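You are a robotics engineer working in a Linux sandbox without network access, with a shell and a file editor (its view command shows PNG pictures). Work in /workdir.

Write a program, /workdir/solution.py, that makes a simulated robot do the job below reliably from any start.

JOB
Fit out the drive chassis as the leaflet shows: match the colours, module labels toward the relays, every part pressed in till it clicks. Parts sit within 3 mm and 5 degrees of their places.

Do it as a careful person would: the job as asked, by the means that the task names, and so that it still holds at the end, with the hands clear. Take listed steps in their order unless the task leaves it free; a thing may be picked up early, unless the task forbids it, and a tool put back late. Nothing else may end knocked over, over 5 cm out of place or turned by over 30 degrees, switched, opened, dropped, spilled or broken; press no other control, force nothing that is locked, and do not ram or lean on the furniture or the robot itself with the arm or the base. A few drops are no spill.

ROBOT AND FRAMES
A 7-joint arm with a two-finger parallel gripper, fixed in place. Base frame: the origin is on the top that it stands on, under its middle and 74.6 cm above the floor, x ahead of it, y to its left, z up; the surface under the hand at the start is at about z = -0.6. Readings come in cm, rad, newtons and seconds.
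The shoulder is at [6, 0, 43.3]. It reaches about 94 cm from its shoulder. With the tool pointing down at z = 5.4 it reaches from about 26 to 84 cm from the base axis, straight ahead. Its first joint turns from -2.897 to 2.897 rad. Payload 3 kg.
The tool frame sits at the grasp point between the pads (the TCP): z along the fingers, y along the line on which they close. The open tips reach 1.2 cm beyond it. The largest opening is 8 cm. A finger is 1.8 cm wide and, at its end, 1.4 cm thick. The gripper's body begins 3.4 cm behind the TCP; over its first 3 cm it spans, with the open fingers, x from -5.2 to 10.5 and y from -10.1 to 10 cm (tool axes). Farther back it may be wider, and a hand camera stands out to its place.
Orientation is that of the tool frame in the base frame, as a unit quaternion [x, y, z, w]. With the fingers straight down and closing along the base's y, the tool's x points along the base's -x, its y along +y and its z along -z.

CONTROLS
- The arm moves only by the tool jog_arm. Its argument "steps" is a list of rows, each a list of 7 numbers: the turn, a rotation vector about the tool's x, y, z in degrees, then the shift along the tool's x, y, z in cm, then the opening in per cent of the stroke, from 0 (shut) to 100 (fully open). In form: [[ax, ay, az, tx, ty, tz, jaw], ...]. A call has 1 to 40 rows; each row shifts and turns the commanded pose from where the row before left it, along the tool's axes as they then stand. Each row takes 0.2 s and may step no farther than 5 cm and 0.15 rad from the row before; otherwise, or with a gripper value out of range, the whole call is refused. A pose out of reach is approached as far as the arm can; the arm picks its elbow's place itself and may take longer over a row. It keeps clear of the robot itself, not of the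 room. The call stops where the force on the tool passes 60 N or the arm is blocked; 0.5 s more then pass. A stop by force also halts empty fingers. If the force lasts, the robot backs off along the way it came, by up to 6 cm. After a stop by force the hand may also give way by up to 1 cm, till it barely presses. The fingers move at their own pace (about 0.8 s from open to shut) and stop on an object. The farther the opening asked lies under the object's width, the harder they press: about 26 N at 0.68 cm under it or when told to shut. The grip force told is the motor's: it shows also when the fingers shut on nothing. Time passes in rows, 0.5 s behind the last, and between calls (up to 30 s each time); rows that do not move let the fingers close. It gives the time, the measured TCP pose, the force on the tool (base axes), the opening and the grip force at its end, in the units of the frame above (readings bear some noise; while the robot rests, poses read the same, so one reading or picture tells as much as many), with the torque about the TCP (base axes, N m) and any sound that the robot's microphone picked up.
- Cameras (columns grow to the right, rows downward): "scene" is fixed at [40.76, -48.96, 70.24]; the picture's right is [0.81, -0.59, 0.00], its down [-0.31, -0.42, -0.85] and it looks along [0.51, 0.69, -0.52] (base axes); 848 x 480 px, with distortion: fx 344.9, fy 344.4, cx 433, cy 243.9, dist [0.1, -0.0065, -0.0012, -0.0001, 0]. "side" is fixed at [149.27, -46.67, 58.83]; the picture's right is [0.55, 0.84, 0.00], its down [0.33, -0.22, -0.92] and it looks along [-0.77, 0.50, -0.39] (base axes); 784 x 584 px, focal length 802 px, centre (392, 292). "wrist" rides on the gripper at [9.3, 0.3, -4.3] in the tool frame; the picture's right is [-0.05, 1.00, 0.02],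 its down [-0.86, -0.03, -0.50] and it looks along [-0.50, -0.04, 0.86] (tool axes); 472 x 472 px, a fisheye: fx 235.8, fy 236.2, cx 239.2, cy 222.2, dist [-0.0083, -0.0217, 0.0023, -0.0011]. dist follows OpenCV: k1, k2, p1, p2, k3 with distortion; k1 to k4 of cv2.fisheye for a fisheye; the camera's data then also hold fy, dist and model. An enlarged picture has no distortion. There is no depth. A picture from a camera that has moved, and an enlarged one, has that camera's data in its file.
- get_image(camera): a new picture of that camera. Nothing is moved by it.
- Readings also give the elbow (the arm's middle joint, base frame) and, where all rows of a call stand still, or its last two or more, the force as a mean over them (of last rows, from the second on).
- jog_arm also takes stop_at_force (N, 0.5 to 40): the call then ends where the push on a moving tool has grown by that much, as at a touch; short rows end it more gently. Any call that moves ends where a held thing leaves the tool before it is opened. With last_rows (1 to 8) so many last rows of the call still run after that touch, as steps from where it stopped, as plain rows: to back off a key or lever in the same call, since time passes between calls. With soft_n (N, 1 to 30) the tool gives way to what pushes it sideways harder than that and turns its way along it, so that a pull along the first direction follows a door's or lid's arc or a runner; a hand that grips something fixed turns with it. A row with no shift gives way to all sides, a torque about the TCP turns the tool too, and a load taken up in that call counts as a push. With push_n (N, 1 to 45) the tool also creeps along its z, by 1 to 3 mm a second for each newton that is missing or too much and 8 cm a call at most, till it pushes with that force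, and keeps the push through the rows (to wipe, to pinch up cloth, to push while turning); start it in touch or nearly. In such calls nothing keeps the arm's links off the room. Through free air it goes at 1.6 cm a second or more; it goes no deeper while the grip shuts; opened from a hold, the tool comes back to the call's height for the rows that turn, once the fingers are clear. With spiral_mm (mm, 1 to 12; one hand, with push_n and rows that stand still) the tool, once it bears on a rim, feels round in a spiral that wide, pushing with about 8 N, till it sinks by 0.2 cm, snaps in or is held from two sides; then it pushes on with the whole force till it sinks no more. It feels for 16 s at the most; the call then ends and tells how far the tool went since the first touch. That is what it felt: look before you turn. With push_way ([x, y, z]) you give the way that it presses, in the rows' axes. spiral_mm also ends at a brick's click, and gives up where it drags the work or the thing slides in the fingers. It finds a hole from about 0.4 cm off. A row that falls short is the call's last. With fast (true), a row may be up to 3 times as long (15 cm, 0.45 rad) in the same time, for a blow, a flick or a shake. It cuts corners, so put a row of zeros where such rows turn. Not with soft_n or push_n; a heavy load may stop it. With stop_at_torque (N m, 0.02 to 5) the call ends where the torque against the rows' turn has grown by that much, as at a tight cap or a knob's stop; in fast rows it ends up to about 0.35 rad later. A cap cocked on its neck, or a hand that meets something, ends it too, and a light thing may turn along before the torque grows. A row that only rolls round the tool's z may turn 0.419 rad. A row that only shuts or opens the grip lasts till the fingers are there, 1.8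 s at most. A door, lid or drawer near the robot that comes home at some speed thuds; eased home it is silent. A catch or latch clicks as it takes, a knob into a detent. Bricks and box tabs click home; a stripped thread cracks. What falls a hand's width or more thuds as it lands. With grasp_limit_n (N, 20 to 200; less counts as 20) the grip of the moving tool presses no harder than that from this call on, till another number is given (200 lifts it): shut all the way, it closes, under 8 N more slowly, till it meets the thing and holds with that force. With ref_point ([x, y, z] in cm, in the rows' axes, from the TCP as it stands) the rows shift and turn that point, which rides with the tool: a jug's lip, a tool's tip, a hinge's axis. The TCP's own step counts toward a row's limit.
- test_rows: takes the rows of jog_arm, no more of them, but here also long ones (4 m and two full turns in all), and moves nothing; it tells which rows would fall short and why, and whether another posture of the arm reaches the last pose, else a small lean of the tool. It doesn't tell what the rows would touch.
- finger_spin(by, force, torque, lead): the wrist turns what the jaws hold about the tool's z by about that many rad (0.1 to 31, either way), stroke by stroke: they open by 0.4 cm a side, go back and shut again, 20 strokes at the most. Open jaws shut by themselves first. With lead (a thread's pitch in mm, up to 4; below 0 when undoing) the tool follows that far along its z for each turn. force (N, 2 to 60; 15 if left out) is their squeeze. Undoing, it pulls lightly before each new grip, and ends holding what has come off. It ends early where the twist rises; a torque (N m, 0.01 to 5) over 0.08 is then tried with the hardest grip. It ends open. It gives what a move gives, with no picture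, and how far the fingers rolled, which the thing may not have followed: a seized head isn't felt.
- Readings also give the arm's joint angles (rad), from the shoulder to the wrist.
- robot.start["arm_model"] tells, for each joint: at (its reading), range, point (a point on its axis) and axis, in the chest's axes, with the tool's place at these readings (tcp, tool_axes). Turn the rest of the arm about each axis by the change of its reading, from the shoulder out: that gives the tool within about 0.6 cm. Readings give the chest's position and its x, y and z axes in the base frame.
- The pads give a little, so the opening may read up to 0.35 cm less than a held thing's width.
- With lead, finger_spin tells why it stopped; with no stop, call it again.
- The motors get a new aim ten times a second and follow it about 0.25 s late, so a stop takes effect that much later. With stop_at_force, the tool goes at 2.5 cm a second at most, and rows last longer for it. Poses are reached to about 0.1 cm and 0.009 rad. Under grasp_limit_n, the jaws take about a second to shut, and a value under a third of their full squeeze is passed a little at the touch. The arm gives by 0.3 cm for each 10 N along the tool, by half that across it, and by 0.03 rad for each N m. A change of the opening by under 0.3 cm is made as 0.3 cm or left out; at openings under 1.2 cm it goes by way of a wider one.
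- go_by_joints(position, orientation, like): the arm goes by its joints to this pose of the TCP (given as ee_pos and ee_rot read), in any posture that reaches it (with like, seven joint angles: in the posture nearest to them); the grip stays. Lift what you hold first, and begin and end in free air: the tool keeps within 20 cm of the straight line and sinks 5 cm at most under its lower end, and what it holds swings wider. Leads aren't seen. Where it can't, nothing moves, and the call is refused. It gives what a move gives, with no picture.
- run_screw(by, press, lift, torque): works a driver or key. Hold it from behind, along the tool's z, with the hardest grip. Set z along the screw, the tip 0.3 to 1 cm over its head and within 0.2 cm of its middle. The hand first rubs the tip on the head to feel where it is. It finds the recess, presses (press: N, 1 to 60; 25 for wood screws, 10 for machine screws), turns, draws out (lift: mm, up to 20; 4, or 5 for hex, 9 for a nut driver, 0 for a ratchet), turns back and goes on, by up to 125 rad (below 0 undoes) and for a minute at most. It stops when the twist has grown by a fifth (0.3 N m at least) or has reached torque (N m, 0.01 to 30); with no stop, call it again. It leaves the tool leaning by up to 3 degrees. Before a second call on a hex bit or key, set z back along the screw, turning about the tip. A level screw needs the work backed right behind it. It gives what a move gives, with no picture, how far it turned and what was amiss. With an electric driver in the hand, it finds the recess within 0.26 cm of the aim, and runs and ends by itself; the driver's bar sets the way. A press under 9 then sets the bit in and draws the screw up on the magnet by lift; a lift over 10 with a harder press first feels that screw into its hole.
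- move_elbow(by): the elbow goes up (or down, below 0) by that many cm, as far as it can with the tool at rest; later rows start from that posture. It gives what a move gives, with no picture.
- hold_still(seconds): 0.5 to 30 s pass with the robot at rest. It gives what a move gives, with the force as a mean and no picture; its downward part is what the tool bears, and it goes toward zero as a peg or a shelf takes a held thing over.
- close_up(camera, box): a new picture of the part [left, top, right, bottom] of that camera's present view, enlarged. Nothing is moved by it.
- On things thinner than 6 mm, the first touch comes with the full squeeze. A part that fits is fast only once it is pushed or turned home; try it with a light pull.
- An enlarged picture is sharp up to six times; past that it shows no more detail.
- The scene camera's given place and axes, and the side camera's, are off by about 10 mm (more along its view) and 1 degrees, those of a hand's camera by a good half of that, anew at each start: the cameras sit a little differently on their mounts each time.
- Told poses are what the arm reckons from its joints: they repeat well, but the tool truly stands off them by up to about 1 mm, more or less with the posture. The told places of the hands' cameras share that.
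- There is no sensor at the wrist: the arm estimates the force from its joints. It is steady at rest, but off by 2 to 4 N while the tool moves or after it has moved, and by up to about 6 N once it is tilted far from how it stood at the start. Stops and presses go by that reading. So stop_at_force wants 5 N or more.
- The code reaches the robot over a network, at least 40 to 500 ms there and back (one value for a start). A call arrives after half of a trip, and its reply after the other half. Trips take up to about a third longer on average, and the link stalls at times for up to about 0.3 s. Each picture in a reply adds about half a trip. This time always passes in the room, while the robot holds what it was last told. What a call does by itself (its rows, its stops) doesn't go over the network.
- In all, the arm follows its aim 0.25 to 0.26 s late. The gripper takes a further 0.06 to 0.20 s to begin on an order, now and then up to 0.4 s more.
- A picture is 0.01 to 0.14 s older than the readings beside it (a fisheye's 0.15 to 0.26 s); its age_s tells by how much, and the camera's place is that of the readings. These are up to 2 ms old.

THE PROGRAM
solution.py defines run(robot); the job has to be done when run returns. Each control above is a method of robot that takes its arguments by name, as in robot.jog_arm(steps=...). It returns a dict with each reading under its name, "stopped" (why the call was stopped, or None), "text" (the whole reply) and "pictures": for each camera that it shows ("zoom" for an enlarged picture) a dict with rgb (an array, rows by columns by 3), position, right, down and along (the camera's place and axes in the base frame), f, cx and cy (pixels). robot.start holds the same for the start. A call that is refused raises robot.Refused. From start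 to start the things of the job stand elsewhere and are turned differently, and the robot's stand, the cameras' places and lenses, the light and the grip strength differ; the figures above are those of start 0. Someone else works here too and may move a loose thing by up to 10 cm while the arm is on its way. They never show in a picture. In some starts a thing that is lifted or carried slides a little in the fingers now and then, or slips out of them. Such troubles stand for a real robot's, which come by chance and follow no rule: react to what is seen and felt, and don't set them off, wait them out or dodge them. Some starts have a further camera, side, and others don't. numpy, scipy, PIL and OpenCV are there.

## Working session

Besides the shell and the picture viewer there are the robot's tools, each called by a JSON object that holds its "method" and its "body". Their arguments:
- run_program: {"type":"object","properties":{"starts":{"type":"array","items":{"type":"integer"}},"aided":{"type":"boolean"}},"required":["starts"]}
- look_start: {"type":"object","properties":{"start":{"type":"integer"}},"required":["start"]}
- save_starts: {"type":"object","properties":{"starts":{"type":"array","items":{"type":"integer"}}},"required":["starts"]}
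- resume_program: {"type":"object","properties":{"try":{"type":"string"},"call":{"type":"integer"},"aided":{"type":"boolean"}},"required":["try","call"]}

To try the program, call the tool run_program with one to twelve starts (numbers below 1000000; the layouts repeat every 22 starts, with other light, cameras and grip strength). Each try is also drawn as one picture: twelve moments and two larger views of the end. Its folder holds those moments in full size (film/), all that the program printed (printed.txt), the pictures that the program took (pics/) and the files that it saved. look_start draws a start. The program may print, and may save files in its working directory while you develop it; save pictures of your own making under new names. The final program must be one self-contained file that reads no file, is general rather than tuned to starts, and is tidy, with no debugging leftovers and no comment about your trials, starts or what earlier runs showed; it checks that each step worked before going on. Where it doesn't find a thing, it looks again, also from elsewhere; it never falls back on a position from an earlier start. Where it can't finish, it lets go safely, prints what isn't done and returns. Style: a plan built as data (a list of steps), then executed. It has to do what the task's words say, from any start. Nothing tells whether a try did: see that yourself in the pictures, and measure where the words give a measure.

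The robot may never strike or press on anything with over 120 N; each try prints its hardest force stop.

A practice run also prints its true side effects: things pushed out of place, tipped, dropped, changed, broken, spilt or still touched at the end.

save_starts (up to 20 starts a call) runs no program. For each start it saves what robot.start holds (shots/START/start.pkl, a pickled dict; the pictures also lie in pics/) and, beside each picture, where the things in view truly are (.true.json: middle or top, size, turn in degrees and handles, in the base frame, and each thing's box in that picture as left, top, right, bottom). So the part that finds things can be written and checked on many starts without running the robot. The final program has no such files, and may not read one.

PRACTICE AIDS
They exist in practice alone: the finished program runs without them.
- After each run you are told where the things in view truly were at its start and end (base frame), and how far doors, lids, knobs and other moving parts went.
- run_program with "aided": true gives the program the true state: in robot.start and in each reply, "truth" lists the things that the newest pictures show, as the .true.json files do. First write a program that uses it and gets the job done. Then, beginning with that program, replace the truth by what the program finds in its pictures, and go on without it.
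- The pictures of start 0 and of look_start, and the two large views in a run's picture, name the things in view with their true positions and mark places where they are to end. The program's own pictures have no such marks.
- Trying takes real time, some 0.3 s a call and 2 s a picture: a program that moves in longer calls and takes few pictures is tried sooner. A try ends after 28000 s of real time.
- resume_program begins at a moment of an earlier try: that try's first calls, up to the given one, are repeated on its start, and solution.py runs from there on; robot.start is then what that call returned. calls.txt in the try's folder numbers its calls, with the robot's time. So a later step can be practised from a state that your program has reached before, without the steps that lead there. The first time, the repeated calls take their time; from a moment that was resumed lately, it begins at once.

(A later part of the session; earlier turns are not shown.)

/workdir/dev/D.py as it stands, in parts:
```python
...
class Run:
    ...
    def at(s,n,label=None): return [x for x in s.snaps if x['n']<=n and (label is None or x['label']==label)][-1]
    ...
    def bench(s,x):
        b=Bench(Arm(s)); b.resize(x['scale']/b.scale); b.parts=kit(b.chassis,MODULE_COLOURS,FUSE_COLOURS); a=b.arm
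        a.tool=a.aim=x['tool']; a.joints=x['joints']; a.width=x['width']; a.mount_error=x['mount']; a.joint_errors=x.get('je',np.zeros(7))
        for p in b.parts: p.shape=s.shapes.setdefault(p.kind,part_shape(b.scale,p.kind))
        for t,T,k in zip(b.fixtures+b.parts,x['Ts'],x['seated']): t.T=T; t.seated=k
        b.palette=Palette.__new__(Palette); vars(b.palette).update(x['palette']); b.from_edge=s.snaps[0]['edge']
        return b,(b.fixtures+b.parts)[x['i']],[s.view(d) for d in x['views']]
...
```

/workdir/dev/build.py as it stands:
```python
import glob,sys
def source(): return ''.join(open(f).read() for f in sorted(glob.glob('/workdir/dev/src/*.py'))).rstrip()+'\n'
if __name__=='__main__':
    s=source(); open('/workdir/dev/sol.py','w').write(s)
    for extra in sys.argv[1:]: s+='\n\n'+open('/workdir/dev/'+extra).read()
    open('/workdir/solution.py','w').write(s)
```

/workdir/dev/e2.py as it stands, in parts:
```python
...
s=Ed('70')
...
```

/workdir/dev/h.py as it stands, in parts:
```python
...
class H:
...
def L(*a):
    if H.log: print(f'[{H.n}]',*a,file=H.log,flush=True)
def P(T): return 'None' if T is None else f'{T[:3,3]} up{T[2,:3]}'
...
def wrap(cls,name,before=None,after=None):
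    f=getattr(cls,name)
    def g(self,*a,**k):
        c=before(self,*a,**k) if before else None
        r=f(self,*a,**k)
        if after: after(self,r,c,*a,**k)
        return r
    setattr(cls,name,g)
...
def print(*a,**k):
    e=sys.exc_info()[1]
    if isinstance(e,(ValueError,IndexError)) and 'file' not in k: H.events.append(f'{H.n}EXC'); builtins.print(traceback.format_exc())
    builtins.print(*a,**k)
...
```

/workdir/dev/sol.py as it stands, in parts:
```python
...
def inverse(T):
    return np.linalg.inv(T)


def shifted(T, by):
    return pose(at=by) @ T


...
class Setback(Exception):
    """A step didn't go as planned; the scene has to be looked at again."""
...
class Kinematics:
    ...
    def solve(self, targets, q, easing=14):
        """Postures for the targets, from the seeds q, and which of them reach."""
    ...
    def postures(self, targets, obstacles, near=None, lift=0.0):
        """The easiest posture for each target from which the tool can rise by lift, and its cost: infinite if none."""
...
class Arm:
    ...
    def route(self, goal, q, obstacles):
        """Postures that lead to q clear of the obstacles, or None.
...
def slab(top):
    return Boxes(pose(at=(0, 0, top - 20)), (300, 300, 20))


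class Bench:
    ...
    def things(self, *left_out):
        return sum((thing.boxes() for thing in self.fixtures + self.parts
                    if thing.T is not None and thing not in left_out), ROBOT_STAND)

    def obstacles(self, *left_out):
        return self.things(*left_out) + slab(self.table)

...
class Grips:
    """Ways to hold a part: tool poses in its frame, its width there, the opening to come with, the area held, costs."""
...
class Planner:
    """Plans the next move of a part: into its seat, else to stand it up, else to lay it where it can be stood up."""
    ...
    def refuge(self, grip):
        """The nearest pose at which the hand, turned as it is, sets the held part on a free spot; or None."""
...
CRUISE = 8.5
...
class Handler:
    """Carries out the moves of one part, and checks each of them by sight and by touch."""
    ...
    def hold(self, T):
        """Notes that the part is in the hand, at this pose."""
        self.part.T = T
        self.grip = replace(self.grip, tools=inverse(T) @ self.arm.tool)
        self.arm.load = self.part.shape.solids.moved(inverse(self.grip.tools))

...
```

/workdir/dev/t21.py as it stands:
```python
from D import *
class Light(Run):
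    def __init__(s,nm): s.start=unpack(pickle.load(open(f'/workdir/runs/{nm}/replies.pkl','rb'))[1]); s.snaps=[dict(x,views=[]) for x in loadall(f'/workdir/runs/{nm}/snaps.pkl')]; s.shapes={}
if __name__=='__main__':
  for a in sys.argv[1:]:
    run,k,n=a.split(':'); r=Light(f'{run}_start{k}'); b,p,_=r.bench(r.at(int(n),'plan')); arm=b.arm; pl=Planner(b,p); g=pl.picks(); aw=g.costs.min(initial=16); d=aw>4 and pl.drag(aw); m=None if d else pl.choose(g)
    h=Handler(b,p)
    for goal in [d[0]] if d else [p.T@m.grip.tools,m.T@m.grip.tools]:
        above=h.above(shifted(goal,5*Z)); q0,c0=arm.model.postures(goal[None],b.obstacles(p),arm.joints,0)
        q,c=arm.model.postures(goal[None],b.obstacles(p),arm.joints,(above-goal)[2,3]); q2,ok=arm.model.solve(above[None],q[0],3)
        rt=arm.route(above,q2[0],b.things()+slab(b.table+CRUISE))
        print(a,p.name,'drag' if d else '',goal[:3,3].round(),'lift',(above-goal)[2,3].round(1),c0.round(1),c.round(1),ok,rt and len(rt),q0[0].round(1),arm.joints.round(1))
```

```bash
cd /workdir/dev && cat D.py; cat src/40_arm.py
```

```text
from S import *
from rp import *
class Run:
    def __init__(s,name):
        s.name=name; s.R,s.snaps=pickle.load(open(name,'rb')) if name.endswith('.pkl') else (replies(name),loadall(f'/workdir/runs/{name}/snaps.pkl')); s.start=unpack(s.R[0][1]); s.shapes={}
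    def at(s,n,label=None): return [x for x in s.snaps if x['n']<=n and (label is None or x['label']==label)][-1]
    def view(s,d):
        v=View.__new__(View); v.__dict__.update(d); v.hand=Boxes(*d['hand']); v.rgb=list(unpack(s.R[d['n']][1])['pictures'].values())[0]['rgb']; return v
    def bench(s,x):
        b=Bench(Arm(s)); b.resize(x['scale']/b.scale); b.parts=kit(b.chassis,MODULE_COLOURS,FUSE_COLOURS); a=b.arm
        a.tool=a.aim=x['tool']; a.joints=x['joints']; a.width=x['width']; a.mount_error=x['mount']; a.joint_errors=x.get('je',np.zeros(7))
        for p in b.parts: p.shape=s.shapes.setdefault(p.kind,part_shape(b.scale,p.kind))
        for t,T,k in zip(b.fixtures+b.parts,x['Ts'],x['seated']): t.T=T; t.seated=k
        b.palette=Palette.__new__(Palette); vars(b.palette).update(x['palette']); b.from_edge=s.snaps[0]['edge']
        return b,(b.fixtures+b.parts)[x['i']],[s.view(d) for d in x['views']]
    def truth(s,n,thing,T):
        t=s.R[n][1].get('truth') or []; t=[x for x in (t.get('things',[]) if isinstance(t,dict) else t) if thing.kind in x['name']]
        return min(t,key=lambda x:np.linalg.norm(x['centre']-T[:3,3]),default=None)
def show(ims,cols=4,w=380,labels=None): montage(ims,'/workdir/pics/m1.png',cols,w,labels)
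def plan_map(b,p,c,half=20,px=500,marks=()):
    im=np.full((px,px,3),255,np.uint8); k=px/2/half
    U=lambda q:np.round(np.c_[px/2-(q[:,1]-c[1])*k,px/2-(q[:,0]-c[0])*k]).astype(np.int32)
    cs=np.array(list(itertools.product((-1,1),repeat=3)))
    for t,bx in [(None,ROBOT_STAND)]+[(t,t.boxes()) for t in b.fixtures+b.parts if t.T is not None]:
        for T,h in zip(bx.poses,bx.halves): cv2.polylines(im,[cv2.convexHull(U(apply(T,cs*h)))],True,(0,0,255) if t is p else (0,140,0) if t in b.parts else (90,90,90),1,cv2.LINE_AA)
    for a,w in marks: cv2.arrowedLine(im,*map(tuple,U(np.array([a,a+w])).tolist()),(255,0,0),1,cv2.LINE_AA)
    return im
# ---------------------------------------------------------------- the arm

STRAIGHTEST_ELBOW, FARTHEST_LEFT = 0.6, 1.95
GRIP_FORCE = 25


class Setback(Exception):
    """A step didn't go as planned; the scene has to be looked at again."""


class Refusal(Setback):
    """The robot turned a move down."""


class Kinematics:
    """Forward and inverse kinematics, for many postures at a time."""

    def __init__(self, start):
        model = start["arm_model"]
        chest = pose(np.array(start["chest axes"]).T, start["chest position"])
        self.zero = np.array(model["at"])
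        self.low, self.high = np.array(model["range"]).T
        self.points = apply(chest, model["point"])
        self.axes = unit(np.array(model["axis"]) @ chest[:3, :3].T)
        self.tool = chest @ pose(np.array(model["tool_axes"]).T, model["tcp"])
        self.shoulder = self.points[1]

    def forward(self, q):
        """Tool poses, and a point on each joint's axis and its direction."""
        T, points, axes = pose(at=np.zeros((len(q), 3))), [], []
        for point, axis, angle in zip(self.points, self.axes, (q - self.zero).T):
            points.append(T[:, :3, :3] @ point + T[:, :3, 3])
            axes.append(T[:, :3, :3] @ axis)
            K, angle = np.cross(np.eye(3), axis), angle[:, None, None]
            R = np.eye(3) + np.sin(angle) * K + (1 - np.cos(angle)) * (K @ K)
            T = T @ pose(R, point - R @ point)
        return T @ self.tool, np.stack(points, 1), np.stack(axes, 1)

    def jacobian(self, q):
        T, points, axes = self.forward(q)
        return T, np.concatenate([np.cross(axes, T[:, None, :3, 3] - points) / 30, axes], 2).transpose(0, 2, 1)

    def crowding(self, q):
        """How far each joint is into the last 0.6 rad of its range, with a sign."""
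        return np.maximum(q - self.high + 0.6, 0) + np.minimum(q - self.low - 0.6, 0)

    def solve(self, targets, q, easing=14):
        """Postures for the targets, from the seeds q, and which of them reach."""
        q = np.array(np.broadcast_to(q, (len(targets), 7)))
        low, high = self.low + 0.1, self.high - 0.1
        low[3], high[0] = STRAIGHTEST_ELBOW, FARTHEST_LEFT
        for step in range(easing + 10):
            T, J = self.jacobian(q)
            if step > easing:
                J *= ((low < q) & (q < high))[:, None]
            error = np.c_[(targets[:, :3, 3] - T[:, :3, 3]) / 30,
                          turn_vector(targets[:, :3, :3] @ T[:, :3, :3].transpose(0, 2, 1))]
            ease = -(q * (0, 0, 0.35, 0, 0.08, 0, 0) + self.crowding(q))[..., None] * (step < easing)
            Jt = J.transpose(0, 2, 1)
            damping = np.eye(6) * (3e-3 if step < easing else 5e-4)
            change = (Jt @ np.linalg.solve(J @ Jt + damping, error[..., None] - J @ ease) + ease)[..., 0]
            q = np.clip(q + change / np.maximum(1, np.abs(change).max(1, keepdims=True) / 0.6), low, high)
        return q, np.linalg.norm(error, axis=1) < 3e-3

    def strain(self, q):
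        """A cost for postures that are twisted, near a joint's end or nearly singular."""
        weakest = np.linalg.svd(self.jacobian(q)[1], compute_uv=False)[:, -1]
        return (0.6 * np.abs(q[:, 2]) + 0.3 * np.abs(q[:, 4]) + 5 * (self.crowding(q) ** 2).sum(1)
                + 8 * np.maximum(0.22 - weakest, 0))

    def seeds(self, targets):
        """Six postures to start from for each target."""
        way = targets[:, :3, 3] - 15 * targets[:, :3, 2] - self.shoulder
        wrists = [(0, 0.4), (0, -2.2), (1.3, -0.8), (1.3, -2.8), (-1.3, 1.2), (-1.3, -1.2)]
        q = np.array([[(0, 0.5, 0, 2.0, roll, 0.8, spin) for roll, spin in wrists]] * len(targets))
        q[:, :, 0] = np.arctan2(way[:, 1], way[:, 0])[:, None]
        return q

    def link_room(self, q, obstacles):
        """How far the elbow, forearm and wrist stay from the obstacles."""
        _, points, axes = self.forward(q)
        elbow, wrist, along, across = points[:, 3], points[:, 5], axes[:, 4], axes[:, 5]
        balls = [(elbow, 9.0), (wrist, 5.5), (wrist + 7.5 * across, 6.0), (wrist + 8 * across - 8 * along, 4.5),
                 (wrist + 5 * across - 16 * along, 5.0), (wrist - 23 * along, 6.5), (wrist - 32 * along, 7.0)]
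        return np.min([obstacles.distances(at).min(0) - radius for at, radius in balls], axis=0)

    def postures(self, targets, obstacles, near=None, lift=0.0):
        """The easiest posture for each target from which the tool can rise by lift, and its cost: infinite if none."""
        seeds = self.seeds(targets)
        count = seeds.shape[1]
        targets = np.repeat(targets, count, 0)
        q, reached = self.solve(targets, seeds.reshape(-1, 7))
        if lift and reached.any():
            reached[reached.copy()] = self.solve(shifted(targets[reached], lift * Z), q[reached], 3)[1]
        cost = self.strain(q) + (0 if near is None else 0.05 * np.abs(q - near).sum(1))
        cost = np.where(reached & (self.link_room(q, obstacles) > 1.0), cost, np.inf).reshape(-1, count)
        return q.reshape(-1, count, 7)[np.arange(len(cost)), cost.argmin(1)], cost.min(1)

    def halfway(self, a, b):
        """A posture between these two, at their mean height, with the line on which the fingers close level."""
        A, T, B = self.forward(np.linspace(a, b, 3))[0]
        levelling = np.arcsin(T[2, 1].clip(-1, 1)) * unit(np.cross(Z, T[:3, 1]))
        return self.solve(nudged(T, np.r_[levelling, ((A + B) / 2 - T)[2, 3] * Z])[None], (a + b) / 2, 0)[0][0]

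    def level_way(self, a, b, splits=3):
        """Postures that lead from a to b with that line kept nearly level."""
        slopes = np.abs(self.forward(np.linspace(a, b, 9))[0][:, 2, 1])
        if splits == 0 or slopes.max() < max(slopes[0], slopes[-1]) + 0.12:
            return [b]
        middle = self.halfway(a, b)
        return self.level_way(a, middle, splits - 1) + self.level_way(middle, b, splits - 1)


def room_for(boxes, tools, obstacles, enough=3.0):
    """The clearance of each box that rides on the tool, for each of the tool's poses."""
    return obstacles.clearance(tools[..., None, :, :] @ boxes.poses, boxes.halves, enough)


class Arm:
    """Moves the robot and takes its wrist pictures."""

    STROKE = 8.0

    def __init__(self, robot):
        self.robot = robot
        self.model = Kinematics(robot.start)
        self.opening = self.STROKE
        self.load = Boxes()
        self.clicked = False
        self.mount_error, self.joint_errors = np.eye(4), np.zeros(7)
        self.read(robot.start)
        self.aim = self.tool
        self.lens = View(robot.start["pictures"]["wrist"], self.joints)
        self.told_mount = inverse(self.tool) @ self.lens.told

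    @property
    def mount(self):
        return self.told_mount @ self.mount_error

    @property
    def holding(self):
        return self.opening == 0 and self.width > 0.3

    def deviation(self, q):
        """What turns a told pose into the true one, in this posture."""
        true, told = self.model.forward(np.array([q + self.joint_errors, q]))[0]
        return true @ inverse(told)

    def correct(self, views):
        for view in views:
            view.camera = self.deviation(view.joints) @ view.told @ self.mount_error

    def read(self, reply):
        self.joints = np.array(reply["joint angles"])
        self.tool = self.deviation(self.joints) @ pose(Rotation.from_quat(reply["ee_rot"]).as_matrix(), reply["ee_pos"])
        self.width = reply["grip_width"]
        self.force = np.array(reply["force"])

    def command(self, name, goal, **arguments):
        """Sends a moving call. Gives why it was stopped, if it was."""
        try:
            reply = getattr(self.robot, name)(**arguments)
        except self.robot.Refused as refusal:
            raise Refusal(f"a move was refused: {refusal}") from None
        self.read(reply)
        for sound in re.findall(r"\b(snap|click|pop)", " ".join(re.findall("heard:.*", reply["text"]))):
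            self.clicked = sound != "pop"
        self.aim = self.tool if reply["stopped"] or goal is None else goal
        return reply["stopped"]

    def jog(self, goal, pace=1.5, **options):
        """A straight move of the commanded pose, at pace cm a row."""
        spin, way = turn_vector(self.aim[:3, :3].T @ goal[:3, :3]), goal[:3, 3] - self.aim[:3, 3]
        count = min(40, int(max(np.linalg.norm(way) / pace, np.linalg.norm(spin) / 0.1)) + 1)
        rows = [[*(spin / count / DEG), *(way / count @ self.aim[:3, :3] @ turn(spin * i / count)),
                 100 * self.opening / self.STROKE] for i in range(count)]
        return self.command("jog_arm", goal, steps=np.array(rows).tolist(), **options)

    def glide(self, goal, pace, **options):
        """A straight move that isn't to be stopped."""
        if why := self.jog(goal, pace, **options):
            raise Setback(why)

    def grip(self, opening):
        self.opening = float(np.clip(opening, 0, self.STROKE))
        self.jog(self.aim, grasp_limit_n=GRIP_FORCE)

    def settle(self):
        self.command("hold_still", self.aim, seconds=0.5)

    def route(self, goal, q, obstacles):
        """Postures that lead to q clear of the obstacles, or None.

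        A part is carried level: should it come loose, it then drops clear instead of wedging and shooting out.
        """
        riders = hand_boxes(max(self.width, self.opening)) + self.load

        def room(postures):
            tools = self.model.forward(postures)[0]
            return np.minimum(room_for(riders, tools, obstacles).min(1), self.model.link_room(postures, obstacles))

        ends = np.array([self.joints, q])
        at_ends = room(ends)

        def clear(a, b):
            postures = np.linspace(a, b, int(np.abs(a - b).max() / 0.025) + 2)
            from_ends = np.abs(postures[:, None] - ends).max(2)
            return (room(postures) > np.minimum(1.5, (at_ends - 0.15 + 2 * from_ends).min(1))).all()

        def by_way_of(*stops):
            legs = zip((self.joints, *stops), (*stops, q))
            stops = [posture for a, b in legs for posture in (self.model.level_way(a, b) if self.holding else [b])]
            return stops if all(clear(a, b) for a, b in zip([self.joints] + stops, stops)) else None

        def raised(T, posture, height, outward):
            away = unit((T[:3, 3] - self.model.shoulder) * (1, 1, 0))
            found, reached = self.model.solve(shifted(T, Z * max(0, height - T[2, 3]) + outward * away)[None], posture, 3)
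            return found[0] if reached[0] else posture

        if way := by_way_of():
            return way
        top = max(self.tool[2, 3], goal[2, 3])
        for rise, outward in ((2, 0), (6, 0), (11, 0), (11, 8), (18, 5), (26, 5), (36, 5), (36, -6)):
            first, last = raised(self.tool, self.joints, top + rise, outward), raised(goal, q, top + rise, outward)
            middle = self.model.halfway(first, last)
            middle = raised(self.model.forward(middle[None])[0][0], middle, top + rise, outward)
            for stops in ([last], [first], [first, last], [first, middle, last]):
                if way := by_way_of(*stops):
                    return way
        return None

    def travel(self, goal, obstacles, q=None):
        """Goes by the joints to the goal. Tells whether there was a way."""
        if q is None:
            found, cost = self.model.postures(goal[None], obstacles, self.joints)
            if np.isinf(cost[0]) or room_for(hand_boxes(self.width) + self.load, goal, obstacles).min() < 1.0:
                return False
            q = found[0]
        stops = self.route(goal, q, obstacles)
        try:
            for posture in stops or ():
                self.swing(posture, goal if posture is q else None)
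        except Refusal:
            return False
        return stops is not None

    def swing(self, q, goal=None, longest=1.5):
        """A move by the joints, in legs short enough for the arm to take the direct way."""
        postures = np.linspace(self.joints, q, int(np.abs(q - self.joints).max() / longest) + 2)[1:]
        tools = self.model.forward(postures)[0]
        if goal is not None:
            tools[-1] = goal
        for T, posture in zip(tools, postures):
            told = inverse(self.deviation(posture)) @ T
            try:
                why = self.command("go_by_joints", T, position=told[:3, 3].tolist(), like=posture.tolist(),
                                   orientation=Rotation.from_matrix(told[:3, :3]).as_quat().tolist())
            except Refusal:
                if longest < 0.3:
                    raise
                why = self.swing(posture, T, longest / 2.5)
            if why:
                raise Setback(why)

    def develop(self, picture):
        view = View(picture, self.joints)
        self.correct([view])
        view.hand = hand_boxes(self.width + 0.4)[:7].moved(self.tool).grown(0.1)
        return view

    def wide_view(self):
        return self.develop(self.robot.get_image(camera="wrist")["pictures"]["wrist"])

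    def close_view(self, point, radius):
        """An enlarged picture of what lies within the radius of the point."""
        lens = self.lens
        lens.camera = self.tool @ self.mount
        half = max(30, lens.focal[0] * np.arctan2(radius, np.linalg.norm(point - lens.eye)))
        half = min(half, 0.55 * lens.focal[0])
        off = lens.project(point) - lens.centre
        while np.linalg.norm(np.abs(off) + half) > 0.92 * lens.focal[0]:
            off *= 0.95
        box = np.clip([lens.centre + off - half, lens.centre + off + half], 0, lens.size)
        reply = self.robot.close_up(camera="wrist", box=[int(v) for v in box.ravel()])
        return self.develop(reply["pictures"]["zoom"])

    def facing_down(self, point, yaw=0.0, pitch=0.0, roll=0.0):
        """Tool axes over the point; at zero degrees the camera is on the robot's side."""
        inward = turn(Z * yaw * DEG) @ unit((self.model.shoulder - point) * (1, 1, 0))
        return np.column_stack([inward, np.cross(inward, Z), -Z]) @ turn(X * roll * DEG) @ turn(Y * pitch * DEG)

    def with_camera_at(self, eye, axes):
        return pose(axes, eye - axes @ self.mount[:3, 3])
```

```bash
cd /workdir/dev && cat src/70_scene.py
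```

```text
# ---------------------------------------------------------------- what is known of the bench

SURVEY = [(bearing, 46, 0, 25) for bearing in (-10, 22, 54, 86)] + [(bearing, 58, 180, 34) for bearing in (74, 44, 14, -16)]
WIDER_SURVEY = [(bearing, 44, 90, 10) for bearing in (-45, -10, 25, 60, 95)]
REACHES = (0.8, 0.55, 0.4, 0.25, 0.15, 0.1, 0.07)


def slab(top):
    return Boxes(pose(at=(0, 0, top - 20)), (300, 300, 20))


class Bench:
    """Finds the fixtures and chooses places to look from."""

    def __init__(self, arm):
        self.arm = arm
        self.scale = 0.965
        self.fixtures = [Thing(kind, kind, seated=True) for kind in ("leaflet", "chassis", *TRAY_SLOTS)]
        self.leaflet, self.chassis, *self.trays = self.fixtures
        self.parts = []
        self.overview = []
        self.palette = None
        self.maps = {}
        self.from_edge = None
        self.resize(1.0)

    @property
    def table(self):
        return self.leaflet.T[2, 3]

    def resize(self, factor):
        self.scale *= factor
        self.leaflet.shape, self.chassis.shape = leaflet_shape(), chassis_shape(self.scale)
        for tray in self.trays:
            tray.shape = tray_shape(self.scale, tray.kind)

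    def things(self, *left_out):
        return sum((thing.boxes() for thing in self.fixtures + self.parts
                    if thing.T is not None and thing not in left_out), ROBOT_STAND)

    def obstacles(self, *left_out):
        return self.things(*left_out) + slab(self.table)

    def planned(self):
        """The room that the modules take up once they and their plugs are in."""
        block = Shape(self.scale, 1.0)
        block.solid(2 * MODULE_X[-1] + 2.6, span(MODULE_Y, 6.4), (0, 8.0))
        block.solid(2 * MODULE_X[-1] + 1.6, span(MODULE_Y + PLUG_ON_MODULE[1], 3.2), (0, 9.9))
        return block.solids.moved(self.chassis.T)

    def go_to_station(self, bearing, radius, yaw, pitch):
        """Takes the camera to a place high above the bench. Tells whether it got there."""
        arm, known = self.arm, all(thing.T is not None for thing in self.fixtures)
        obstacles = self.things() + slab(self.table + 10) if known else ROBOT_STAND + slab(29)
        eye = arm.model.shoulder * (1, 1, 0) + radius * heading(bearing * DEG) + 52 * Z
        return arm.travel(arm.with_camera_at(eye, arm.facing_down(eye, yaw, pitch)), obstacles)

    def sweep(self, stations):
        """Pictures of the whole bench from these stations."""
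        arm, views = self.arm, []
        for station in stations:
            foot, way = arm.model.shoulder * (1, 1, 0), heading(station[0] * DEG)
            if self.go_to_station(*station):
                arm.settle()
                views += [arm.wide_view(), arm.close_view(foot + 40 * way, 20), arm.close_view(foot + 70 * way, 25)]
        return views

    def search_fixtures(self, views, features):
        """The fixtures' rough poses."""
        def fits(thing, guesses, screens):
            return [fit_pose(thing.shape, T, views, screens, (1.0, 0.7, 0.5), LEVEL) for T in guesses]

        def merit(choice):
            overlaps = sum(gap(A, B)[0] < 15 for (A, _), (B, _) in itertools.combinations(choice, 2))
            return sum(agreement for _, agreement in choice) - overlaps

        leaflet = max(fits(self.leaflet, locate_leaflet(features), ROBOT_STAND), key=lambda fit: fit[1])[0]
        tall = ROBOT_STAND + self.leaflet.shape.solids.moved(leaflet)
        options = [fits(thing, locate(thing.shape, views, tall), tall) for thing in self.fixtures[1:]]
        return [leaflet] + [T for T, _ in max(itertools.product(*options), key=merit)]

    def place_fixtures(self, views):
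        """Calibrates the camera on the views and finds the fixtures in them. Tells whether all are there."""
        arm = self.arm
        arm.mount_error, features = triangulate(views)
        arm.joint_errors = np.zeros(7)
        arm.correct(views)
        found = self.search_fixtures(views, features)
        table = np.median([T[2, 3] for T in found[1:]])
        for thing, T in zip(self.fixtures, found):
            thing.T = shifted(T, (table - T[2, 3]) * Z)
        for reach in np.geomspace(1.6, 0.08, 22):
            self.resize(adjust(self.fixtures, views, arm, reach))
        return all(self.agreement(thing, views) > 0.7 for thing in self.fixtures)

    def agreement(self, thing, views):
        return fit_pose(thing.shape, thing.T, views, self.things(thing), (0.5,), LEVEL)[1]

    def find_fixtures(self):
        self.arm.jog(shifted(self.arm.aim, Z * max(0, 42 - self.arm.tool[2, 3])), 4)
        for stations in (SURVEY, WIDER_SURVEY):
            self.overview += self.sweep(stations)
            if self.place_fixtures(self.overview) and self.place_fixtures(self.overview + self.chassis_views()):
                return self.learn_palette()
        raise Setback("the chassis, a tray or the leaflet wasn't found")

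    def relocate(self, holder, T):
        """Gives a thing a new pose, and moves along what is seated in it. Gives the change."""
        change, carried = T @ inverse(holder.T), [holder]
        for thing in carried:
            thing.T = change @ thing.T
            carried += [part for part in self.parts if part.seated and part.holder is thing]
        return change

    def refit(self, holder, views, held=None):
        """Fits a level thing anew, near where it was. Gives the change of its pose."""
        screens = self.things(holder, held).near(holder.T[:3, 3], 30)
        fits = [fit_pose(holder.shape, holder.T, views, screens, REACHES[first:], LEVEL) for first in (4, 2, 0)]
        T, agreement = max(fits, key=lambda fit: fit[1])
        if agreement < 0.5:
            raise Setback(f"the {holder.name} isn't where it was")
        return self.relocate(holder, T)

    def resurvey(self, stations):
        """Looks over the whole bench again. Follows fixtures that were moved, and forgets parts that are gone."""
        views = self.sweep(stations)
        if any(self.agreement(thing, views) < 0.7 for thing in self.fixtures) and stations is SURVEY:
            before = [thing.T for thing in self.fixtures]
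            found = self.search_fixtures(views, triangulate(views)[1])
            for thing, T, was in zip(self.fixtures, found, before):
                self.relocate(thing, shifted(T, (was[2, 3] - T[2, 3]) * Z))
        for part in self.parts:
            if part.T is not None and not part.seated:
                rgb, shares = body_colours(part.shape, part.T, views, self.things(part))
                if shares @ self.palette.likeness(part.colour, rgb) < 0.15:
                    part.T = None
        self.map_colours(views)

    def viewpoints(self, point, distance, leans):
        """Tool poses from which the camera sees the point, and the directions from the point to it."""
        arm = self.arm
        sights = np.array([Z] + [unit(Z + slope * heading(angle * DEG)) for slope in (0.35, 0.7) for angle in range(0, 360, 30)])
        rivals = [part for part in self.parts if part.T is not None and np.linalg.norm(part.T[:3, 3] - point) < 1.5]
        sights = sights[(self.things(*rivals).first_hit(point, sights) > distance) | (sights[:, 2] == 1)]
        axes = np.array([arm.facing_down(point, yaw, *lean) for yaw in range(0, 360, 45) for lean in leans])
        sight, axis = (index.ravel() for index in np.indices((len(sights), len(axes))))
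        looking = -(sights[sight, None] @ axes[axis])[:, 0]
        clear = (looking @ arm.mount[:3, 2] > np.cos(33 * DEG)) & (looking[:, 0] > -0.55)
        return arm.with_camera_at(point + distance * sights[sight[clear]], axes[axis[clear]]), sights[sight[clear]]

    def visit(self, tools, costs):
        """Takes the arm to the cheapest of these poses above the work that it can reach. Gives its index, or None."""
        arm, obstacles = self.arm, self.things() + slab(self.table + 8)
        roomy = np.flatnonzero(room_for(hand_boxes(arm.width) + arm.load, tools, obstacles).min(1) > 1.5)
        order = roomy[np.argsort(costs[roomy])]
        for chosen in np.split(order, range(40, len(order), 40)) if len(order) else ():
            postures, strain = arm.model.postures(tools[chosen], obstacles, arm.joints)
            for i in np.argsort(costs[chosen] + strain)[:min(3, np.isfinite(strain).sum())]:
                if arm.travel(tools[chosen[i]], obstacles, postures[i]):
                    arm.settle()
                    return chosen[i]
        return None

    def chassis_views(self):
        """Looks at the chassis with the hand turned and leant in many ways, which fixes the calibration."""
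        middle = apply(self.chassis.T, 5 * Z)
        tools, _ = self.viewpoints(middle, 21, [(0, 0), (-30, 0), (40, 0), (0, 35), (0, -35)])
        costs, views = np.zeros(len(tools)), []
        for _ in range(8):
            if (visited := self.visit(tools, costs)) is None:
                break
            costs += 4 * np.exp(dot(tools[:, :3, :3], tools[visited, :3, :3]).sum(1) - 3)
            views.append(self.arm.close_view(apply(self.chassis.T, 2 * Z), 11))
        return views

    def look_round(self, point, radius):
        """Yields close pictures of a place: from above, then from well separated directions."""
        arm = self.arm
        tools, sights = self.viewpoints(point, 20, [(0, 0), (-25, 0), (25, 0), (45, 0)])
        costs = 0.3 * (3 - dot(tools[:, :3, :3], arm.tool[:3, :3]).sum(1)) + 3 * (1 + tools[:, 2, 2])
        for steepness in itertools.chain([-20], itertools.repeat(3)):
            if (visited := self.visit(tools, costs + steepness * sights[:, 2])) is None:
                return
            costs += 8 * np.exp(8 * (sights @ sights[visited] - 1))
            yield arm.close_view(point, radius)

    def look_over_chassis(self):
        """Fits the chassis anew to three pictures of it, and gives them."""
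        views = list(itertools.islice(self.look_round(apply(self.chassis.T, 5 * Z), 12), 3))
        if not views:
            raise Setback("the chassis can't be looked at")
        self.refit(self.chassis, views)
        return views

    def colours_at(self, points, screens):
        """What the overview shows at these points, wherever it sees them."""
        found = []
        for view in self.overview:
            pixels = view.project(points)
            seen = view.shows(pixels) & ((screens + view.hand).first_hit(view.eye, points - view.eye) > 0.995)
            found.append(sample(view.rgb, pixels[seen]))
        return np.concatenate(found)

    def learn_palette(self):
        grid = np.array(list(itertools.product(np.arange(-20, 21), np.arange(-14, 15), [0])))
        paper = self.colours_at(apply(self.leaflet.T @ LEAFLET_FACE, grid + 15 * Y), self.things())
        paper = paper[(paper.min(1) > np.median(paper.min(1))) & (paper.max(1) < 250)]
        mat = self.colours_at(apply(self.chassis.T, 1.5 * grid), self.things())
        tray = self.colours_at(apply(self.trays[0].T, 0.4 * grid + TRAY_TOP * Z), self.things())
        self.palette = Palette(*(np.median(colours, 0) for colours in (paper, mat, tray)))

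    def read_labels(self, labels, colours):
        """The colours in the order in which these labels on the chassis show them."""
        rows = [np.linspace((x - 0.4 * width, y, BOARD_TOP), (x + 0.4 * width, y, BOARD_TOP)) for x, y, width in labels]
        seen = [self.colours_at(apply(self.chassis.T, self.scale * row), self.things()) for row in rows]
        return max(itertools.permutations(colours), key=lambda order: sum(
            self.palette.likeness(colour, rgb).sum() / (len(rgb) + 1) for colour, rgb in zip(order, seen)))

    def novelty(self, view, points, rgb):
        """From 0.4 to 1, how much the view's colours at these points differ from the first picture from that place."""
        first = min(self.overview, key=lambda other: gap(other.camera, view.camera)[0] + np.abs(other.centre - view.centre).sum() / 100)
        if first is view or gap(first.camera, view.camera)[0] > 1 or not len(points):
            return 1.0
        change = np.log(rgb + 20.0) - np.log(sample(first.rgb, first.project(points)) + 20.0)
        return np.clip(5 * np.abs(change - np.median(change, 0)).max(1), 0.4, 1)

    def map_colours(self, views):
        """Lays the views on the map at the heights that parts reach to, leaving out the leaflet."""
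        screens = ROBOT_STAND + self.trays[0].boxes() + self.trays[1].boxes()
        self.maps = {height: [] for height in (1.3, 2.4, 3.6, 4.8, 6.4)}
        for view, (height, layers) in itertools.product(views, self.maps.items()):
            laid, weight = from_above(view, view.rgb, self.table + height, screens, self.leaflet.boxes().grown(0.3))
            seen = weight > 0.3
            novelty = self.novelty(view, np.insert(MAP_CELLS[seen], 2, self.table + height, 1), laid[seen])
            layers.append((seen, laid[seen], weight[seen] ** 2 * (1 if view.fisheye is None else 0.3), novelty))

    def colour_map(self, colour, height):
        """How much of the colour each cell of the map shows, and whether it was seen."""
        total, weights = np.zeros((2,) + MAP_CELLS.shape[:2])
        for seen, rgb, weight, novelty in self.maps[height]:
            total[seen] += weight * novelty * self.palette.likeness(colour, rgb)
            weights[seen] += weight
        return total / (weights + 0.05), weights / (weights + 0.05)

    def spots(self, part, count, lost_at=None):
        """Places that have a patch of the part's colour and size and no other part, the best first."""
        size, heights = (1.7, (2.4, 6.4)) if part.kind == "module" else (0.6, (1.3, 2.4, 3.6, 4.8))
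        found = []
        for height in heights:
            share, seen = self.colour_map(part.colour, height)
            middle, around, counted = (cv2.GaussianBlur(layer ** 2, (0, 0), times * size / CELL)
                                       for layer, times in ((share, 1), (share, 3), (seen, 3)))
            response = middle - 1.5 * around / (counted + 0.01)
            for cell in peaks(response, 30, 1.5):
                foot = np.array([*MAP_CELLS[cell], self.table])
                under = [thing for thing in self.fixtures if thing.boxes().distances(foot[None] + Z).min() < 0]
                middle = 0.6 * height if part.kind == "module" else 3.0 if under or height > 3 else 1.1
                likely = 1 if lost_at is None else 1 + 4 * np.exp(-np.linalg.norm((foot - lost_at)[:2]) / 12)
                likely *= 0.2 if self.chassis in under else 1 if self.from_edge[cell] else 0.3
                if np.arctan2(foot[1], foot[0] - self.arm.model.shoulder[0]) < FARTHEST_LEFT:
                    found.append((response[cell] * likely, foot + middle * Z))
        taken, chosen = self.things(part, *self.fixtures).grown(0.3), []
        for response, point in sorted(found, key=lambda spot: -spot[0]):
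            if (response > 0.002 and np.isinf(taken.first_hit(point + 60 * Z, -Z[None])[0])
                    and all(np.linalg.norm(point - other) > 1 + 2 * size for other in chosen)):
                chosen.append(point)
        return chosen[:count]

    def fit_part(self, part, T, views, reaches=None, stiffness=FREE):
        """Fits the part from this pose. Gives its pose and a score from 0 to 1 by edges, colour and support.

        Colour counts only in a free fit: the others follow a known part, often in the hand's shade.
        """
        screens = self.things(part).near(T[:3, 3], 30)
        reaches = reaches or REACHES[0 if part.kind == "module" else 2:]
        sharpest = max(view.resolution(T[:3, 3]) for view in views)
        T, score = fit_pose(part.shape, T, views, screens, np.maximum(reaches, 1.5 / sharpest), stiffness)
        if stiffness is FREE:
            score *= self.palette.fits(part.colour, *body_colours(part.shape, T, views, screens))
        fixed = self.obstacles(part, *(other for other in self.parts if not other.seated))
        sunk = -room_for(part.shape.solids[:1], T, fixed.near(T[:3, 3], 6)).min()
        return T, score * np.clip(1.25 - sunk, 0, 1)

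    def track(self, part, expected, views, stiffness=FREE):
        """Fits the part near where it is expected, from more guesses the worse it fits. Gives its pose and score."""
        def merit(fit):
            return fit[1] - np.dot(gap(fit[0], expected), (0.06, 0.002))

        def around(T, shift, angle, count):
            sight, across = unit(T[:3, 3] - views[-1].eye), self.arm.tool[:3, 1]
            ways = np.c_[[angle * across * (stiffness is not LEVEL), 0 * Z, 0 * Z],
                         [0 * Z, shift * sight, shift * np.cross(sight, across)]]
            steps = np.unique(np.array(list(itertools.product(range(-count, count + 1), repeat=3))) @ ways, axis=0)
            return [self.fit_part(part, nudged(T, step), views, REACHES[4 - count:], stiffness) for step in steps]

        best = max((self.fit_part(part, expected, views, REACHES[first:], stiffness) for first in (4, 2, 1)), key=merit)
        for shift, enough in ((0.25, 0.86), (0.7, 0.75)):
            if best[1] < enough or gap(best[0], expected)[0] > 0.3:
                best = max([best] + around(best[0], shift, 0.4 * shift, 1), key=merit)
        if best[1] < 0.75 and self.arm.holding:
            best = max([best] + around(expected, 0.3 * part.shape.high[2], 0.2, 3), key=merit)
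        return best if best[1] > 0.86 else max([best] + around(best[0], 0.3, 0.12, 1), key=merit)

    def right_way_round(self, part, T, views):
        """This pose, or one with the part's body turned end for end if that explains clearly more edges."""
        shape, screens = part.shape, self.things(part).near(T[:3, 3], 30)
        middle = pose(at=shape.skin[shape.paint == "body", 2].mean() * Z)
        best, most = T, evidence(shape, T, views, screens) + 8
        for axis in (X, Y, Z) if part.kind == "module" else (X,):
            turned, score = self.fit_part(part, T @ middle @ pose(turn(np.pi * axis)) @ inverse(middle), views)
            if score > 0.7 and (amount := evidence(shape, turned, views, screens)) > most:
                best, most = turned, amount
        return best

    def recognise(self, part, point, views):
        """Searches the views for the part near the point, however it lies. Gives its pose and score."""
        best = pose(at=point), 0.0
        for resting in (True, False, True):
            if best[1] < 0.85:
                guesses = rough_poses(part.shape, orientations(part.kind, resting), best[0][:3, 3] if resting else point,
                                      views, partial(self.palette.likeness, part.colour), 5)
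                best = max([best] + [self.fit_part(part, T, views) for T in guesses], key=lambda fit: fit[1])
        return best

    def inspect(self, part, point):
        """Looks closely for the part near the point, and notes its pose. Tells whether it is there."""
        sights = self.look_round(point, np.linalg.norm(part.shape.high) + 2)
        views, T, score = list(itertools.islice(sights, 2)), None, 0
        if views and part.T is not None:
            T, score = self.fit_part(part, part.T, views)
        if views and score < 0.85:
            T, score = max((T, score), self.recognise(part, point, views), key=lambda fit: fit[1])
        if 0.3 < score < 0.85:
            views += itertools.islice(sights, 1)
            fits = [self.recognise(part, near, views) for near in (point, T[:3, 3])]
            T, score = max(self.track(part, T, views), *fits, key=lambda fit: fit[1])
        part.T = self.right_way_round(part, T, views) if score > 0.7 else None
        return part.T is not None

    def search(self, part, count, lost_at=None):
        return any(self.inspect(part, point) for point in self.spots(part, count, lost_at))

    def find(self, part, *elsewhere):
        """Finds the part where it is thought to be or at one of these points, else on new maps of the bench."""
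        lost_at = None if part.T is None else part.T[:3, 3]
        if lost_at is not None and any(self.inspect(part, point) for point in (lost_at, *elsewhere)):
            return
        for stations, count in ((SURVEY, 5), (WIDER_SURVEY, 8)):
            self.resurvey(stations)
            if self.search(part, count, lost_at):
                return
        raise Setback("it wasn't found")

    def find_parts(self):
        self.map_colours(self.overview)
        mat = cv2.erode((self.colour_map("mat", 1.3)[0] > 0.6).astype(np.uint8), np.ones((5, 5)))
        outline = max(cv2.findContours(mat, cv2.RETR_EXTERNAL, cv2.CHAIN_APPROX_SIMPLE)[0], key=cv2.contourArea)
        mat = cv2.fillConvexPoly(np.zeros_like(mat), cv2.convexHull(outline), 1)
        self.from_edge = CELL * cv2.distanceTransform(mat, cv2.DIST_L2, 5)
        shapes = {part.kind: part_shape(self.scale, part.kind) for part in self.parts}
        for part in self.parts:
            part.shape = shapes[part.kind]
        for part in sorted(self.parts, key=lambda part: (part.colour not in TINTS, -part.shape.high.prod())):
            self.search(part, 4)
```

```bash
cd /workdir/dev && export OMP_NUM_THREADS=1 OPENBLAS_NUM_THREADS=1 && python3 build.py h.py && cat > t22.py <<'E'
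from t21 import *
import time
for k in (173,175,170):
    r=Light(f'020_start{k}')
    ms=[x for x in r.snaps if x['label']=='measure']
    for x in ms[::7]+([r.at(1172,'measure')] if k==173 else []):
        b,p,_=r.bench(x); a=b.arm; p.T=x['T']; a.opening=0
        g=Grips(inverse(p.T)@a.tool,np.float64(a.width+.2),np.float64(a.width+1.6),np.float64(2),np.float64(1))
        t=time.time(); R=Planner(b,p).refuge(g)
        h=Handler(b,p); h.grip=g; h.hold(p.T)
        rt=None
        if R is not None:
            above=h.above(shifted(R,5*Z)); q,c=a.model.postures(R[None],b.obstacles(p),a.joints,(above-R)[2,3]); q2,ok=a.model.solve(above[None],q[0],3)
            rt=a.route(above,q2[0],b.things(p)+slab(b.table+CRUISE))
        print(k,x['n'],p.name,a.tool[:3,3].round(),'tilt',round(np.degrees(np.arccos(min(1,-a.tool[2,2])))),None if R is None else R[:3,3].round(1),rt and len(rt),round(time.time()-t,1))
E
python3 t22.py
```

```text
173 227 relay K3 [30. 48. 12.] tilt 1 [30.  47.5  1.5] 1 0.5
173 368 white module [61. 35.  8.] tilt 0 [32.1 36.5  3.1] 1 0.4
173 510 teal module [51. 22. 15.] tilt 0 [36.7 38.   4.6] 1 0.1
173 618 white plug [61. 34. 12.] tilt 0 [40.5 44.5  2.4] 1 0.3
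173 781 yellow plug [55. 26. 14.] tilt 0 [34.5 37.   2.4] 1 0.1
173 882 teal plug [51. 21. 12.] tilt 0 [34.5 37.   2.4] 2 0.1
173 1046 relay K2 [52. 37. 14.] tilt 0 [40.5 44.5  4. ] 1 0.1
173 1625 red fuse [47. 31.  7.] tilt 7 [39.  44.6  2.7] 1 0.5
173 1754 battery [43. 26. 13.] tilt 7 [39.  44.5  2.7] 2 0.4
173 1172 relay K3 [32. 51. 14.] tilt 45 [31.9 51.1  3.9] 1 0.1
175 264 white module [49. 31. 14.] tilt 0 [60.   0.3  5.6] 1 0.4
175 367 orange module [55. 31. 10.] tilt 0 [60.   0.3  6.3] 1 0.1
175 680 orange plug [63. -2. 12.] tilt 15 [63.1 -5.   3.4] 1 0.3
175 776 yellow plug [60. 32. 11.] tilt 0 [60.   6.9  4.2] 1 0.1
175 908 relay K1 [49. 23. 13.] tilt 0 [61.5 -0.5  4.5] 1 0.4
175 1021 red fuse [63. -2.  6.] tilt 2 [63.3 -4.   3.6] 1 0.5
175 1177 blue fuse [63. 23. 13.] tilt 0 [60.   7.   4.6] 1 0.1
170 233 white module [52. 42. 13.] tilt 0 [62.  21.5  5.1] 1 0.4
170 350 yellow module [ 60. -18.   5.] tilt 60 [ 58.5 -20.9   3. ] 1 0.1
170 470 white plug [61. 11. 11.] tilt 60 [63.5 13.6  3.7] 1 0.3
170 569 orange plug [61. 11.  5.] tilt 60 [63.6 13.5  3.7] 1 0.1
170 721 teal plug [41. 29. 14.] tilt 0 [60.  20.5  3.7] 1 0.1
170 857 relay K2 [43. 45.  7.] tilt 0 [60.1 29.5  5.3] 1 0.5
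170 1027 red fuse [38. 40. 13.] tilt 0 [33.  55.   4.7] 1 0.5
170 1149 blue fuse [36. 37.  6.] tilt 0 [33.  55.   3.9] 1 0.1
```

```bash
cd /workdir/dev && cat > f1.py <<'E'
_aim=Handler.aim_for
_count={}
def aim_for(s,move,views):
    r=_aim(s,move,views)
    _count[s.part.name]=_count.get(s.part.name,0)+1
    i=H.bench.parts.index(s.part)
    if i%2==0 and _count[s.part.name]==(2 if i%4 else 1):
        s.fresh_grip=False
        raise Setback("FORCED")
    return r
Handler.aim_for=aim_for
wrap(Planner,'refuge',after=lambda s,r,*a:L('REFUGE',P(r)))
E
python3 build.py h.py f1.py
```

```text
(no output)
```

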